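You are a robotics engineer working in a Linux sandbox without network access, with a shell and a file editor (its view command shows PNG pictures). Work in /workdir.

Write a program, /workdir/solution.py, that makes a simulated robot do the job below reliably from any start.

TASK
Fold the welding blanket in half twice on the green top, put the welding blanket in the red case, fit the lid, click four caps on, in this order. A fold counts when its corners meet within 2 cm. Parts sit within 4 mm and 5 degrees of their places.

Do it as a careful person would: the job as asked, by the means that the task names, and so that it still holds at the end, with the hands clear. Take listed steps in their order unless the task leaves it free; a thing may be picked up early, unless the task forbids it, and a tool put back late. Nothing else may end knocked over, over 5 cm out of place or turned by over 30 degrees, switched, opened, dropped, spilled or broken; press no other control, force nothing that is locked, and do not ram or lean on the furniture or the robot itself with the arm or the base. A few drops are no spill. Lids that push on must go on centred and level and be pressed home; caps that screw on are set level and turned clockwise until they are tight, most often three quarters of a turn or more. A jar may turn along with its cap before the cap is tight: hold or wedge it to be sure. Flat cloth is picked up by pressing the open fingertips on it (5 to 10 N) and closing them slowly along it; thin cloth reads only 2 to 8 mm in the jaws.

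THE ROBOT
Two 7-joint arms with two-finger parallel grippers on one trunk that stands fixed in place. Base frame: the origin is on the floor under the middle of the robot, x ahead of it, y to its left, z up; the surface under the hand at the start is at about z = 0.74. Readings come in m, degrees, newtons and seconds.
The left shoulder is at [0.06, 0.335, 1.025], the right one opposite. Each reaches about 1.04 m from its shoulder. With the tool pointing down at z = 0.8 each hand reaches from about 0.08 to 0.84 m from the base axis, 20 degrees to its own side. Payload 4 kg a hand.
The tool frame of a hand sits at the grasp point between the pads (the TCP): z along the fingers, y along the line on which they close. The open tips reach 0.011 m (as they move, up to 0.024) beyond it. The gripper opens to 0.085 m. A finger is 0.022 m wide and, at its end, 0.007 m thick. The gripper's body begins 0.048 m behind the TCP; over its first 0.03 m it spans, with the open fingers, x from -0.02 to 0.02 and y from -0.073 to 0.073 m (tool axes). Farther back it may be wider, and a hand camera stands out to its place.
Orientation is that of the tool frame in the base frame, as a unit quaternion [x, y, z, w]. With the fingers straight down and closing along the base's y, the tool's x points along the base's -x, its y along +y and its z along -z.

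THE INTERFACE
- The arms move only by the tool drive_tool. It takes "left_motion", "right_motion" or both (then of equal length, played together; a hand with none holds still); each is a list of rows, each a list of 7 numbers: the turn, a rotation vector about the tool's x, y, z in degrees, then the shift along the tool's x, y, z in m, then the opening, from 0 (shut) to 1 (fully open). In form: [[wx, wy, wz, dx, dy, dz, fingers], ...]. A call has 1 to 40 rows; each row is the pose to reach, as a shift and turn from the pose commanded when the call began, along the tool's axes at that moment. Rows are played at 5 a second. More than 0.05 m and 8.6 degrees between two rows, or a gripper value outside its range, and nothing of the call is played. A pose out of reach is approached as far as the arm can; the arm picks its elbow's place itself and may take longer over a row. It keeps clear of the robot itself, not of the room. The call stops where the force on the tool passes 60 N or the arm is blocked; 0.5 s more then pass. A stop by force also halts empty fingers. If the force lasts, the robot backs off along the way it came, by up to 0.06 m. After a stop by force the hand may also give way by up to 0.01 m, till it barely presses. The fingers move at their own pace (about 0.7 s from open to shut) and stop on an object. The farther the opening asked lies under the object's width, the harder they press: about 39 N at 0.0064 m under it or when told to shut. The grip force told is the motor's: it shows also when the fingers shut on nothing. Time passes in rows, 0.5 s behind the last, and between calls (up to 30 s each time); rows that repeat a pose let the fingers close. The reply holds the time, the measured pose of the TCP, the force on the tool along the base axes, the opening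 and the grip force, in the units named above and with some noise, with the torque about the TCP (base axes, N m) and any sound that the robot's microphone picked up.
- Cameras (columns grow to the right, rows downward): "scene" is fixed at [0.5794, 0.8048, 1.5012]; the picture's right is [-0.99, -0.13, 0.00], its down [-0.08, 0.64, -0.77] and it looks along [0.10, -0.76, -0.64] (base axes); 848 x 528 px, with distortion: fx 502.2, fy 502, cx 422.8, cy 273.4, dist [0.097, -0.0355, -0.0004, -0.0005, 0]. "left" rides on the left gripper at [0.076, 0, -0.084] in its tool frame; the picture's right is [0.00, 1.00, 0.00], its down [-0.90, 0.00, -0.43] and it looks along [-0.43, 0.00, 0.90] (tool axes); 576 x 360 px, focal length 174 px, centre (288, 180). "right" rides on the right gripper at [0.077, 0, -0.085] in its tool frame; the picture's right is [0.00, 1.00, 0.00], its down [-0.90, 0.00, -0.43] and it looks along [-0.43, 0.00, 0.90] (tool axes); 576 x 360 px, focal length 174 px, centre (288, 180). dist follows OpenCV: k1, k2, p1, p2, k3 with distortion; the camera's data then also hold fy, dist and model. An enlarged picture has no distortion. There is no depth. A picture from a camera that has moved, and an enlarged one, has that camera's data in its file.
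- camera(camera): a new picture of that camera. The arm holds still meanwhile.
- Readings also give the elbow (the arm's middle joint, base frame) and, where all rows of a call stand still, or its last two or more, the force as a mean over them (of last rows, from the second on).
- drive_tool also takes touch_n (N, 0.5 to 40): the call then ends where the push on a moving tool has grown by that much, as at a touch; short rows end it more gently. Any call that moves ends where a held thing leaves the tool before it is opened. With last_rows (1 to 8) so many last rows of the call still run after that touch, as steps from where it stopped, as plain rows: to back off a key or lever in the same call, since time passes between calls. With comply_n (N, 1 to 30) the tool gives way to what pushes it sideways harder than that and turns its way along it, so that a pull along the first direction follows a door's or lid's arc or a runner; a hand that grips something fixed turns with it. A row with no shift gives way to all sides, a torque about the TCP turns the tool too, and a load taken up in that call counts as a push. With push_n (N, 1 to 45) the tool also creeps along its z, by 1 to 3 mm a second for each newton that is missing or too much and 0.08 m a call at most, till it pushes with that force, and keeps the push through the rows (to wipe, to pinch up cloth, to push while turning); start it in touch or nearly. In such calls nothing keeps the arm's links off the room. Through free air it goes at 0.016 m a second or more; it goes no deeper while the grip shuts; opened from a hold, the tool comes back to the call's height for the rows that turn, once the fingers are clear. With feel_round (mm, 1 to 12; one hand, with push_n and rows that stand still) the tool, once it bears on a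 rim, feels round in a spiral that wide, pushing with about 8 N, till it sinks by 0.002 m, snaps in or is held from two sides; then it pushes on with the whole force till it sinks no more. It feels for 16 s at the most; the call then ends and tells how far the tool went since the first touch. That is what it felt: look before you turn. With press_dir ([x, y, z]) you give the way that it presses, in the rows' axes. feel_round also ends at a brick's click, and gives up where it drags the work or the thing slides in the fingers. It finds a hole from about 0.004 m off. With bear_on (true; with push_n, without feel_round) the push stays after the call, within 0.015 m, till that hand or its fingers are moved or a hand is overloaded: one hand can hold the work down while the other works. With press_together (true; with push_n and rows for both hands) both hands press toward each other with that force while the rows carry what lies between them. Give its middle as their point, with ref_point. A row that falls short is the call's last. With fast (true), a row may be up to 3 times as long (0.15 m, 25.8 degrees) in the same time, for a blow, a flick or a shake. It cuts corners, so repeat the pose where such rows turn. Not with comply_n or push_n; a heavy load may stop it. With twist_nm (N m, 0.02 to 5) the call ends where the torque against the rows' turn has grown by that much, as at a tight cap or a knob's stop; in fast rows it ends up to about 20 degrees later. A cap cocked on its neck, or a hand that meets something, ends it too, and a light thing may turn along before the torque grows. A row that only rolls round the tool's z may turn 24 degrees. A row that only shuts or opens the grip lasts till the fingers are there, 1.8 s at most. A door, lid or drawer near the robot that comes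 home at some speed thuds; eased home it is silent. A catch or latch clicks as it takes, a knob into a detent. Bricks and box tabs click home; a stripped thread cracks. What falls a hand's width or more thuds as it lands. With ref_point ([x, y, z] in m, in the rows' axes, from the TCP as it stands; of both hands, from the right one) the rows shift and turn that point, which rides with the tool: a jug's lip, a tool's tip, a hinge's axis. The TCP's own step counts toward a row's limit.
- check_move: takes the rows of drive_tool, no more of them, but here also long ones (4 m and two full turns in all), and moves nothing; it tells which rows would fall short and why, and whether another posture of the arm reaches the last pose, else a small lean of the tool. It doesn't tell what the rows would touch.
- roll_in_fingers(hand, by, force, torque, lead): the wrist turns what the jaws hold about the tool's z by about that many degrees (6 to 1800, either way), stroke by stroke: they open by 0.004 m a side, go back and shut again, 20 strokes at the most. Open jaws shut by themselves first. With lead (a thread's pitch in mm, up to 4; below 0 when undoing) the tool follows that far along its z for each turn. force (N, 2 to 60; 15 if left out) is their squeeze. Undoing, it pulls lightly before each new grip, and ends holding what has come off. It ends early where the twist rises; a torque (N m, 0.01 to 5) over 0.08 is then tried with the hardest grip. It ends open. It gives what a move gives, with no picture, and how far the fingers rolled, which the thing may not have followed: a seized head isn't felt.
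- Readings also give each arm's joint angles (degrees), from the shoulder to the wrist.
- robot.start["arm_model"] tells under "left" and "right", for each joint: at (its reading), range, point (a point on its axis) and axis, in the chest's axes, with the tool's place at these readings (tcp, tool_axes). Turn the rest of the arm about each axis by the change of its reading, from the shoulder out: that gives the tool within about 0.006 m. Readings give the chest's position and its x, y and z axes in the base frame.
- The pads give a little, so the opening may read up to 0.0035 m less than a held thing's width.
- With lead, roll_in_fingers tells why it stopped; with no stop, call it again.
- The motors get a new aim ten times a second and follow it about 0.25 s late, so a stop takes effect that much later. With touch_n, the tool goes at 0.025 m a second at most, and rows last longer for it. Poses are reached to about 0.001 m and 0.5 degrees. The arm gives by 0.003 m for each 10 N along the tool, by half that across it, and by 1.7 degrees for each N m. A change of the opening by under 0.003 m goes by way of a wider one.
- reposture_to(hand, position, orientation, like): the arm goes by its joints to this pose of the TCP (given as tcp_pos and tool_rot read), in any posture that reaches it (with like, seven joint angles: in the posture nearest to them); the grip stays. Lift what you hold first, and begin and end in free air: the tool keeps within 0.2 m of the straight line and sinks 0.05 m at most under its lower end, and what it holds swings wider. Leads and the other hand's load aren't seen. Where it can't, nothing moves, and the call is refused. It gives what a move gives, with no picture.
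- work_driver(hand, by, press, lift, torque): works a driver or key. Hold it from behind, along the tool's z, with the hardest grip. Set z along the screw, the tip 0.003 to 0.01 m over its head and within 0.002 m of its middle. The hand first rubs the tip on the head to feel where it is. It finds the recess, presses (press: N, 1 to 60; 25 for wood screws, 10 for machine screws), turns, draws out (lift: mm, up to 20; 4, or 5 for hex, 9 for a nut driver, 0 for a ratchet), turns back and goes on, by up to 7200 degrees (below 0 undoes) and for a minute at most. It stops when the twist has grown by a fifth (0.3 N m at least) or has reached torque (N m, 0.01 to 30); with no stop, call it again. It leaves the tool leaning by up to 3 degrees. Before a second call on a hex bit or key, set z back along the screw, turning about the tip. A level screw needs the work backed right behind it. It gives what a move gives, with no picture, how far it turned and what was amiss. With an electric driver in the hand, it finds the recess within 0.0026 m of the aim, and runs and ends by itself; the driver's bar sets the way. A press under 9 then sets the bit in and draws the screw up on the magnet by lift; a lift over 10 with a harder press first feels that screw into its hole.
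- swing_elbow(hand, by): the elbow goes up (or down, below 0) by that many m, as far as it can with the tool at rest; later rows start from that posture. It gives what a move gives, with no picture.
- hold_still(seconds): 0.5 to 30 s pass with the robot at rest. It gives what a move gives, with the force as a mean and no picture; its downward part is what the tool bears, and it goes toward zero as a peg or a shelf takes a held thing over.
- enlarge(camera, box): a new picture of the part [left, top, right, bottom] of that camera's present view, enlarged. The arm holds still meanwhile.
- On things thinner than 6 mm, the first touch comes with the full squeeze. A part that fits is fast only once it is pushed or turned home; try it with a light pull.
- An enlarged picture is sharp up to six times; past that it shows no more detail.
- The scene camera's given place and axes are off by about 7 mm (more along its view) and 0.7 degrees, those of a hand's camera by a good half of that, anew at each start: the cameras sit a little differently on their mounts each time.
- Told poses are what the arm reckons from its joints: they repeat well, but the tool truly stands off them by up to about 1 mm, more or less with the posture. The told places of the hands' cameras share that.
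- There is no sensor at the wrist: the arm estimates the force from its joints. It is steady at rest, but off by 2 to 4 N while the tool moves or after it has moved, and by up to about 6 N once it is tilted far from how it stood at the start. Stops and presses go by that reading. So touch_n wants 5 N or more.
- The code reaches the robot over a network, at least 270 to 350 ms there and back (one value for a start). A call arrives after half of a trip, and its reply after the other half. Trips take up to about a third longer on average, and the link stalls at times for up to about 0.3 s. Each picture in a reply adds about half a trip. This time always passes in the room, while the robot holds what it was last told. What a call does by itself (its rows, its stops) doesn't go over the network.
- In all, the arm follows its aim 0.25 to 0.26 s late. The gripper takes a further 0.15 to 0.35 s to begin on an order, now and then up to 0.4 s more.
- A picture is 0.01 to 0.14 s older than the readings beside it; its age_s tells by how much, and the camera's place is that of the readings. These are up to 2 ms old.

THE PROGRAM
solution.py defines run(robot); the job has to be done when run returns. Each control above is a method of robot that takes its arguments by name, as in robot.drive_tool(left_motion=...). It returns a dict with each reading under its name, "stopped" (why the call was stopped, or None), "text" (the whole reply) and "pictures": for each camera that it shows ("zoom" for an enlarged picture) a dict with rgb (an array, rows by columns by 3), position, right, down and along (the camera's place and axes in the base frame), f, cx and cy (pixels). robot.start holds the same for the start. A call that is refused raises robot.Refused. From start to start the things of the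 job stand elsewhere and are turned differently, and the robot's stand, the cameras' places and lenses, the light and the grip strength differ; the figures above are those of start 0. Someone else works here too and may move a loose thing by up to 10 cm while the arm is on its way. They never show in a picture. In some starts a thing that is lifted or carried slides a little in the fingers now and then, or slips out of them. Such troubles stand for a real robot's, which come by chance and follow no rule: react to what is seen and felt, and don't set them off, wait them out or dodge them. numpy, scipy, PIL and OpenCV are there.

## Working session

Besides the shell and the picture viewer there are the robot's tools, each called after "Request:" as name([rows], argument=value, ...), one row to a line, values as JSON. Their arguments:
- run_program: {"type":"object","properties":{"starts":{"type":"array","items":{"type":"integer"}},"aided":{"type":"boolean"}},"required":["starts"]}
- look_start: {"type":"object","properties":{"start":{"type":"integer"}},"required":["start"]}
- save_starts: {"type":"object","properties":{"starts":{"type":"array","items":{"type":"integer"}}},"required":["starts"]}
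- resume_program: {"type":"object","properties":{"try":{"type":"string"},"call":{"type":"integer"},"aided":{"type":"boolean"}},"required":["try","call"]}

Start 0 reads:
time: 0.0
left_tcp_pos: [0.4178, 0.1922, 1.0718]
left_tool_rot: [0.0, 1.0, 0.0, 0.0]
left_ft_force: [0.0, 0.0, 0.0]
left_torque: [0.0, 0.0, 0.0]
left_gripper_width: 0.0851
left_grasp_force: 0.1
left_joint angles: [-2.8, 12.3, -29.6, 89.6, 6.1, 79.8, 152.6]
left_elbow: [0.1462, 0.3401, 1.4372]
right_tcp_pos: [0.5055, -0.1989, 1.0198]
right_tool_rot: [-0.001, 1.0, 0.001, 0.0]
right_ft_force: [0.0, 0.0, 0.0]
right_torque: [0.0, 0.0, 0.0]
right_gripper_width: 0.0851
right_grasp_force: 0.1
right_joint angles: [-15.7, 31.8, -53.6, 81.7, 25.5, 79.2, 141.6]
right_elbow: [0.267, -0.3962, 1.3851]
chest position: [0.0002, 0.0, 1.0249]
chest axes: [[1.0, 0.0, 0.0], [0.0, 1.0, 0.0], [0.0, 0.0, 1.0]]
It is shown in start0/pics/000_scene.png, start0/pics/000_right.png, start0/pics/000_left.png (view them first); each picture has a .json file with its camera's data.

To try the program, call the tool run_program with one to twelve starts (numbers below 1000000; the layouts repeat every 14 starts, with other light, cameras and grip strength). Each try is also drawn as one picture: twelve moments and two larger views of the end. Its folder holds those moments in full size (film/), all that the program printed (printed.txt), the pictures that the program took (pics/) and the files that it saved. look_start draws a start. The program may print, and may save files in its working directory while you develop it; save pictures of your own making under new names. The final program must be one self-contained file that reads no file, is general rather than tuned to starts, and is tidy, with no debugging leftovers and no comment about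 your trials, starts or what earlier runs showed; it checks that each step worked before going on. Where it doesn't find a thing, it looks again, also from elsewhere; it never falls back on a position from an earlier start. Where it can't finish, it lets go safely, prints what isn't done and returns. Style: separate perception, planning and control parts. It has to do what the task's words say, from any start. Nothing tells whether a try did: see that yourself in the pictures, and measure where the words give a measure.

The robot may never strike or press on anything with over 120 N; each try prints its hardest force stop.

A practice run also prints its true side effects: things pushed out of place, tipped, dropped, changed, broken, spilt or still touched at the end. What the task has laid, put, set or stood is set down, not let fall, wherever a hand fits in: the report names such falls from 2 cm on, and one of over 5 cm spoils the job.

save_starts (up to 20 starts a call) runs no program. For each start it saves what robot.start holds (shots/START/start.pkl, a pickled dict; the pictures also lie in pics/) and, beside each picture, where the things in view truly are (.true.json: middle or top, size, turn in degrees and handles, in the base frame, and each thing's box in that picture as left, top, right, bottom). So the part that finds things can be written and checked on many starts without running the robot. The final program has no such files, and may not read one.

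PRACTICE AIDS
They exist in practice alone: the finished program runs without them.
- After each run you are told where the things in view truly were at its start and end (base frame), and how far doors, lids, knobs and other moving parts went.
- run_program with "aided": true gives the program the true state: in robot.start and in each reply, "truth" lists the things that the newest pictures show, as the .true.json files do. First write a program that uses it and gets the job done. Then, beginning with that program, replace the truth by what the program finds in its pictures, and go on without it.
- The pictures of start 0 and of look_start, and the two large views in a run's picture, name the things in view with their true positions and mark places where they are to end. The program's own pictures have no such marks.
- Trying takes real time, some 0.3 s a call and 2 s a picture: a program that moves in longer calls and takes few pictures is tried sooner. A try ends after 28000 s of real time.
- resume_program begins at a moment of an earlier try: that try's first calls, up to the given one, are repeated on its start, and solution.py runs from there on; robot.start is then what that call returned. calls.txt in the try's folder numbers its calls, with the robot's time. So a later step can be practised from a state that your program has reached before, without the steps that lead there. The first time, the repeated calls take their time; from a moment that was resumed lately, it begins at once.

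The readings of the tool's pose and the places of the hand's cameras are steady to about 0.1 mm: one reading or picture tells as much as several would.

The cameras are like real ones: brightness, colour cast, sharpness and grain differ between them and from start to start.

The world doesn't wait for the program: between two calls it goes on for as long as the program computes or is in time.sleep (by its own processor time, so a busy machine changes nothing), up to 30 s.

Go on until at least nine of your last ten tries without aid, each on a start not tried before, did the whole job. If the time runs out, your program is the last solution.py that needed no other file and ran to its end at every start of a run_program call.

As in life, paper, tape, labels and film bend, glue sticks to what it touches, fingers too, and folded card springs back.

```bash
cd /workdir; ls -laR . | head -50; cat start0/pics/*.json; nproc; python3 --version
```

```text
.:
total 16
drwxr-xr-x  4 agent agent 4096 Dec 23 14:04 .
drwxr-xr-x 22 root  root  4096 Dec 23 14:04 ..
drwxr-xr-x  2 agent agent 4096 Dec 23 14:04 pics
drwxr-xr-x  3 agent agent 4096 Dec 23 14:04 start0

./pics:
total 8
drwxr-xr-x 2 agent agent 4096 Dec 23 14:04 .
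drwxr-xr-x 4 agent agent 4096 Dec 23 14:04 ..

./start0:
total 12
drwxr-xr-x 3 agent agent 4096 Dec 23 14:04 .
drwxr-xr-x 4 agent agent 4096 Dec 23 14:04 ..
drwxr-xr-x 2 agent agent 4096 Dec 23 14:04 pics

./start0/pics:
total 1220
drwxr-xr-x 2 agent agent   4096 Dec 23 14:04 .
drwxr-xr-x 3 agent agent   4096 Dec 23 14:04 ..
-rw-r--r-- 1 agent agent    194 Jan  1  1970 000_left.json
-rw-r--r-- 1 agent agent 302732 Jan  1  1970 000_left.png
-rw-r--r-- 1 agent agent    197 Jan  1  1970 000_right.json
-rw-r--r-- 1 agent agent 313331 Jan  1  1970 000_right.png
-rw-r--r-- 1 agent agent    276 Jan  1  1970 000_scene.json
-rw-r--r-- 1 agent agent 606903 Jan  1  1970 000_scene.png
{"position": [0.3405, 0.1918, 1.1562], "right": [0.0001, 1.0, 0.0003], "down": [0.9027, -0.0002, 0.4304], "along": [0.4304, 0.0003, -0.9027], "f": 174.0, "cx": 288.0, "cy": 180.0, "age_s": 0.05}{"position": [0.4281, -0.1995, 1.1034], "right": [-0.0007, 1.0, 0.0016], "down": [0.9028, -0.0001, 0.4301], "along": [0.4301, 0.0017, -0.9028], "f": 174.0, "cx": 288.0, "cy": 180.0, "age_s": 0.041}{"position": [0.5794, 0.8048, 1.5012], "right": [-0.9918, -0.1276, 0.0], "down": [-0.082, 0.6376, -0.766], "along": [0.0978, -0.7597, -0.6428], "f": 502.2, "cx": 422.8, "cy": 273.4, "fy": 502.0, "dist": [0.097, -0.0355, -0.0004, -0.0005, 0], "model": "radial", "age_s": 0.068}2
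Python 3.13.15
```

View /workdir/start0/pics/000_scene.png

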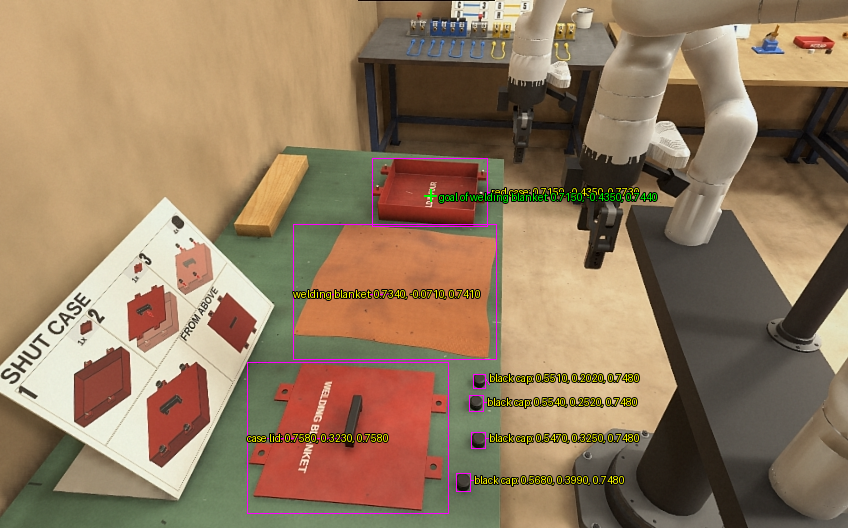

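View /workdir/start0/pics/000_right.png

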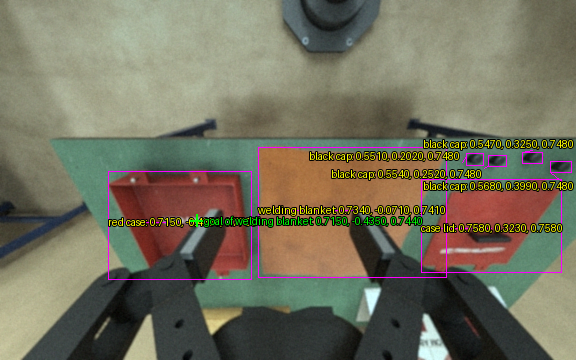

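View /workdir/start0/pics/000_left.png

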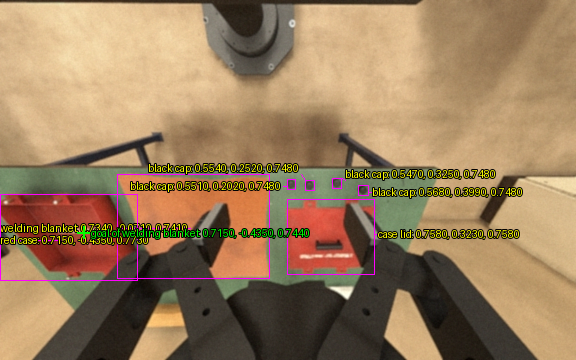

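Request:
save_starts(starts=[0,1,2,3,4,5,6,7,8,9,10,11,12,13,14,15,16,17,18,19])

```text
shots/0: start.pkl, pics/000_scene.true.json, pics/000_right.true.json, pics/000_left.true.json
shots/1: start.pkl, pics/000_scene.true.json, pics/000_right.true.json, pics/000_left.true.json
shots/2: start.pkl, pics/000_scene.true.json, pics/000_right.true.json, pics/000_left.true.json
shots/3: start.pkl, pics/000_scene.true.json, pics/000_right.true.json, pics/000_left.true.json
shots/4: start.pkl, pics/000_scene.true.json, pics/000_right.true.json, pics/000_left.true.json
shots/5: start.pkl, pics/000_scene.true.json, pics/000_right.true.json, pics/000_left.true.json
shots/6: start.pkl, pics/000_scene.true.json, pics/000_right.true.json, pics/000_left.true.json
shots/7: start.pkl, pics/000_scene.true.json, pics/000_right.true.json, pics/000_left.true.json
shots/8: start.pkl, pics/000_scene.true.json, pics/000_right.true.json, pics/000_left.true.json
shots/9: start.pkl, pics/000_scene.true.json, pics/000_right.true.json, pics/000_left.true.json
shots/10: start.pkl, pics/000_scene.true.json, pics/000_right.true.json, pics/000_left.true.json
shots/11: start.pkl, pics/000_scene.true.json, pics/000_right.true.json, pics/000_left.true.json
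shots/12: start.pkl, pics/000_scene.true.json, pics/000_right.true.json, pics/000_left.true.json
shots/13: start.pkl, pics/000_scene.true.json, pics/000_right.true.json, pics/000_left.true.json
shots/14: start.pkl, pics/000_scene.true.json, pics/000_right.true.json, pics/000_left.true.json
shots/15: start.pkl, pics/000_scene.true.json, pics/000_right.true.json, pics/000_left.true.json
shots/16: start.pkl, pics/000_scene.true.json, pics/000_right.true.json, pics/000_left.true.json
shots/17: start.pkl, pics/000_scene.true.json, pics/000_right.true.json, pics/000_left.true.json
shots/18: start.pkl, pics/000_scene.true.json, pics/000_right.true.json, pics/000_left.true.json
shots/19: start.pkl, pics/000_scene.true.json, pics/000_right.true.json, pics/000_left.true.json
```

```bash
cd /workdir; ls shots/0 shots/0/pics; cat shots/0/pics/000_scene.true.json; echo; python3 -c "
import pickle
s=pickle.load(open('shots/0/start.pkl','rb'))
for k,v in s.items():
    if k=='pictures':
        for c,p in v.items(): print(c,{a:(b if a!='rgb' else b.shape) for a,b in p.items()})
    else: print(k,v)
"; pip list 2>/dev/null
```

```text
shots/0:
pics
start.pkl

shots/0/pics:
000_left.json
000_left.png
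000_left.true.json
000_right.json
000_right.png
000_right.true.json
000_scene.json
000_scene.png
000_scene.true.json
{"time_s": 0.0, "things": [{"name": "welding blanket", "centre": [0.734, -0.071, 0.741], "corners": [[0.535, 0.14, 0.741], [0.529, -0.262, 0.741], [0.926, -0.275, 0.741], [0.933, 0.126, 0.741]], "top_z": 0.741, "own_corners": [[0.535, 0.14, 0.741], [0.529, -0.262, 0.741], [0.926, -0.275, 0.741], [0.933, 0.126, 0.741]], "lies_open": 1.0, "box": [293, 224, 496, 359]}, {"name": "green top", "top": [0.87, -0.05, 0.74], "size": [1.29, 0.71], "yaw": -90.0}, {"name": "blanket case", "top": [0.715, -0.435, 0.744], "size": [0.25, 0.25], "yaw": -90.0}, {"name": "case lid", "centre": [0.758, 0.323, 0.758], "size": [0.256, 0.308, 0.036], "yaw": 92.0, "tilt": 0, "foot_top_z": [0.74, 0.776], "handles": [[0.758, 0.323, 0.767]], "box": [247, 362, 448, 513]}, {"name": "black cap", "centre": [0.551, 0.202, 0.748], "size": [0.022, 0.022, 0.016], "yaw": -95.0, "tilt": 0, "foot_top_z": [0.74, 0.756], "box": [473, 374, 485, 388]}, {"name": "black cap", "centre": [0.547, 0.325, 0.748], "size": [0.022, 0.022, 0.016], "yaw": 1.0, "tilt": 0, "foot_top_z": [0.74, 0.756], "box": [471, 432, 485, 448]}, {"name": "black cap", "centre": [0.554, 0.252, 0.748], "size": [0.022, 0.022, 0.016], "yaw": -32.0, "tilt": 0, "foot_top_z": [0.74, 0.756], "box": [469, 395, 483, 411]}, {"name": "black cap", "centre": [0.568, 0.399, 0.748], "size": [0.022, 0.022, 0.016], "yaw": 9.0, "tilt": 0, "foot_top_z": [0.74, 0.756], "box": [456, 473, 470, 491]}, {"name": "red case", "centre": [0.715, -0.435, 0.773], "size": [0.256, 0.304, 0.067], "yaw": -90.0, "tilt": 0, "foot_top_z": [0.74, 0.807], "box": [372, 158, 487, 226]}]}
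stopped None
text time: 0.0
left_tcp_pos: [0.4178, 0.1922, 1.0718]
left_tool_rot: [0.0, 1.0, 0.0, 0.0]
left_ft_force: [0.0, 0.0, 0.0]
left_torque: [0.0, 0.0, 0.0]
left_gripper_width: 0.0851
left_grasp_force: 0.1
left_joint angles: [-2.8, 12.3, -29.6, 89.6, 6.1, 79.8, 152.6]
left_elbow: [0.1462, 0.3401, 1.4372]
right_tcp_pos: [0.5055, -0.1989, 1.0198]
right_tool_rot: [-0.001, 1.0, 0.001, 0.0]
right_ft_force: [0.0, 0.0, 0.0]
right_torque: [0.0, 0.0, 0.0]
right_gripper_width: 0.0851
right_grasp_force: 0.1
right_joint angles: [-15.7, 31.8, -53.6, 81.7, 25.5, 79.2, 141.6]
right_elbow: [0.267, -0.3962, 1.3851]
chest position: [0.0002, 0.0, 1.0249]
chest axes: [[1.0, 0.0, 0.0], [0.0, 1.0, 0.0], [0.0, 0.0, 1.0]]
time 0.0
left_tcp_pos [0.4178, 0.1922, 1.0718]
left_tool_rot [0.0, 1.0, 0.0, 0.0]
left_ft_force [0.0, 0.0, 0.0]
left_torque [0.0, 0.0, 0.0]
left_gripper_width 0.0851
left_grasp_force 0.1
left_joint angles [-2.8, 12.3, -29.6, 89.6, 6.1, 79.8, 152.6]
left_elbow [0.1462, 0.3401, 1.4372]
right_tcp_pos [0.5055, -0.1989, 1.0198]
right_tool_rot [-0.001, 1.0, 0.001, 0.0]
right_ft_force [0.0, 0.0, 0.0]
right_torque [0.0, 0.0, 0.0]
right_gripper_width 0.0851
right_grasp_force 0.1
right_joint angles [-15.7, 31.8, -53.6, 81.7, 25.5, 79.2, 141.6]
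right_elbow [0.267, -0.3962, 1.3851]
chest position [0.0002, 0.0, 1.0249]
chest axes [[1.0, 0.0, 0.0], [0.0, 1.0, 0.0], [0.0, 0.0, 1.0]]
scene {'position': array([0.5794, 0.8048, 1.5012]), 'right': array([-0.9918, -0.1276,  0.    ]), 'down': array([-0.082 ,  0.6376, -0.766 ]), 'along': array([ 0.0978, -0.7597, -0.6428]), 'f': 502.2, 'cx': 422.8, 'cy': 273.4, 'fy': 502.0, 'dist': array([ 0.097 , -0.0355, -0.0004, -0.0005,  0.    ]), 'model': 'radial', 'age_s': 0.068, 'rgb': (528, 848, 3)}
right {'position': array([ 0.4281, -0.1995,  1.1034]), 'right': array([-7.0e-04,  1.0e+00,  1.6e-03]), 'down': array([ 9.028e-01, -1.000e-04,  4.301e-01]), 'along': array([ 0.4301,  0.0017, -0.9028]), 'f': 174.0, 'cx': 288.0, 'cy': 180.0, 'age_s': 0.041, 'rgb': (360, 576, 3)}
left {'position': array([0.3405, 0.1918, 1.1562]), 'right': array([1.e-04, 1.e+00, 3.e-04]), 'down': array([ 9.027e-01, -2.000e-04,  4.304e-01]), 'along': array([ 4.304e-01,  3.000e-04, -9.027e-01]), 'f': 174.0, 'cx': 288.0, 'cy': 180.0, 'age_s': 0.05, 'rgb': (360, 576, 3)}
arm_model {'left': {'at': [-2.8, 12.28, -29.63, 89.57, 6.12, 79.76, 152.61], 'range': [[-175.0, 175.0], [-126.0, 126.0], [-175.0, 175.0], [2.0, 145.0], [-175.0, 175.0], [-117.0, 117.0], [-175.0, 175.0]], 'point': [[0.06, 0.33, -0.1284], [0.0597, 0.3354, 0.0], [0.1041, 0.3439, 0.2056], [0.146, 0.3404, 0.4118], [0.3254, 0.2405, 0.3755], [0.4179, 0.1924, 0.3566], [0.4178, 0.1922, 0.1892]], 'axis': [[0.0, 0.0, -1.0], [-0.0488, 0.9988, 0.0], [0.2124, 0.0104, 0.9771], [0.44, 0.8918, -0.1051], [0.8741, -0.4522, -0.1776], [0.4595, 0.8882, -0.0002], [0.0, -0.0002, -1.0]], 'slides': [False, False, False, False, False, False, False], 'tcp': [0.4178, 0.1922, 0.0471], 'tool_axes': [[-1.0, -0.0006, 0.0], [-0.0006, 1.0, -0.0002], [0.0, -0.0002, -1.0]]}, 'right':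 {'at': [-15.66, 31.8, -53.57, 81.7, 25.52, 79.2, 141.62], 'range': [[-175.0, 175.0], [-126.0, 126.0], [-175.0, 175.0], [2.0, 145.0], [-175.0, 175.0], [-117.0, 117.0], [-175.0, 175.0]], 'point': [[0.06, -0.33, -0.1284], [0.0586, -0.3352, 0.0], [0.1636, -0.3712, 0.1788], [0.2672, -0.3963, 0.3603], [0.4243, -0.2641, 0.324], [0.5056, -0.1992, 0.3042], [0.5055, -0.1989, 0.1368]], 'axis': [[0.0, 0.0, 1.0], [0.2699, 0.9629, 0.0], [-0.5074, 0.1422, -0.8499], [-0.4981, 0.7564, 0.424], [-0.7691, -0.6112, 0.1869], [-0.6221, 0.783, 0.0009], [0.0002, -0.001, 1.0]], 'slides': [False, False, False, False, False, False, False], 'tcp': [0.5055, -0.1988, -0.0053], 'tool_axes': [[-1.0, -0.0015, 0.0002], [-0.0015, 1.0, 0.001], [-0.0002, 0.001, -1.0]]}}
```

```bash
cd /workdir; python3 -c "
import pickle,cv2,numpy as np
ims=[]
for i in range(16):
    s=pickle.load(open(f'shots/{i}/start.pkl','rb'))
    im=s['pictures']['scene']['rgb'][:,:,::-1].copy()
    cv2.putText(im,str(i),(10,40),0,1.3,(255,255,0),3)
    ims.append(im)
    print(i,im.shape,s['pictures']['scene']['position'],s['pictures']['scene']['along'],s['left_tcp_pos'],s['right_tcp_pos'])
for k in range(4):
    a=ims[4*k:4*k+4]
    cv2.imwrite(f'pics/m{k}.png',np.vstack([np.hstack(a[:2]),np.hstack(a[2:])]))
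"
```

```text
0 (528, 848, 3) [0.5794 0.8048 1.5012] [ 0.0978 -0.7597 -0.6428] [0.4178, 0.1922, 1.0718] [0.5055, -0.1989, 1.0198]
1 (528, 848, 3) [0.0214 0.748  1.4991] [ 0.6241 -0.4541 -0.6359] [0.5137, 0.4349, 0.9937] [0.3752, -0.0207, 1.0707]
2 (528, 848, 3) [0.3224 1.0195 1.8138] [ 0.269  -0.6789 -0.6831] [0.4906, 0.2344, 1.0328] [0.51, -0.1881, 1.0484]
3 (528, 848, 3) [0.1834 0.6756 1.5687] [ 0.5328 -0.4741 -0.701 ] [0.5475, 0.3733, 1.0091] [0.5352, -0.0953, 0.9935]
4 (528, 848, 3) [0.3236 0.8194 2.0539] [ 0.2715 -0.5301 -0.8033] [0.4678, 0.2765, 1.0179] [0.5175, -0.1658, 1.0367]
5 (528, 848, 3) [0.3852 1.1211 1.8032] [ 0.237  -0.714  -0.6589] [0.4854, 0.2446, 1.0491] [0.448, -0.1036, 1.0733]
6 (528, 848, 3) [0.4044 0.6181 1.7501] [ 0.2802 -0.5131 -0.8113] [0.5193, 0.2622, 0.9928] [0.5235, -0.1459, 1.0161]
7 (528, 848, 3) [0.5702 0.8998 1.6176] [ 0.126  -0.6977 -0.7052] [0.517, 0.3552, 1.005] [0.5328, -0.1045, 0.9867]
8 (528, 848, 3) [0.6149 0.8613 1.4567] [ 0.0927 -0.7949 -0.5996] [0.5103, 0.187, 0.9907] [0.4998, -0.2121, 0.9857]
9 (528, 848, 3) [0.633  1.0063 1.4621] [ 0.0737 -0.7731 -0.6299] [0.4842, 0.3977, 1.0834] [0.523, -0.1465, 1.0323]
10 (528, 848, 3) [0.3042 0.7121 1.5273] [ 0.3489 -0.6091 -0.7122] [0.5087, 0.1914, 1.016] [0.4298, -0.1621, 1.09]
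11 (528, 848, 3) [0.1085 0.7721 1.5011] [ 0.5365 -0.6114 -0.5817] [0.5, 0.3599, 1.0722] [0.5143, -0.1769, 1.0045]
12 (528, 848, 3) [0.2778 0.7603 1.9939] [ 0.2998 -0.5279 -0.7946] [0.4346, 0.1496, 1.0664] [0.424, -0.1809, 1.0775]
13 (528, 848, 3) [0.503  0.738  1.6293] [ 0.1877 -0.6478 -0.7383] [0.501, 0.2107, 1.0314] [0.4393, -0.1362, 1.0593]
14 (528, 848, 3) [0.3084 0.7736 1.45  ] [ 0.3942 -0.7008 -0.5946] [0.4204, 0.1856, 1.0815] [0.5011, -0.211, 1.0477]
15 (528, 848, 3) [0.5252 0.9575 1.5584] [ 0.2005 -0.7122 -0.6727] [0.4623, 0.3753, 1.0369] [0.3759, -0.0196, 1.0466]
```

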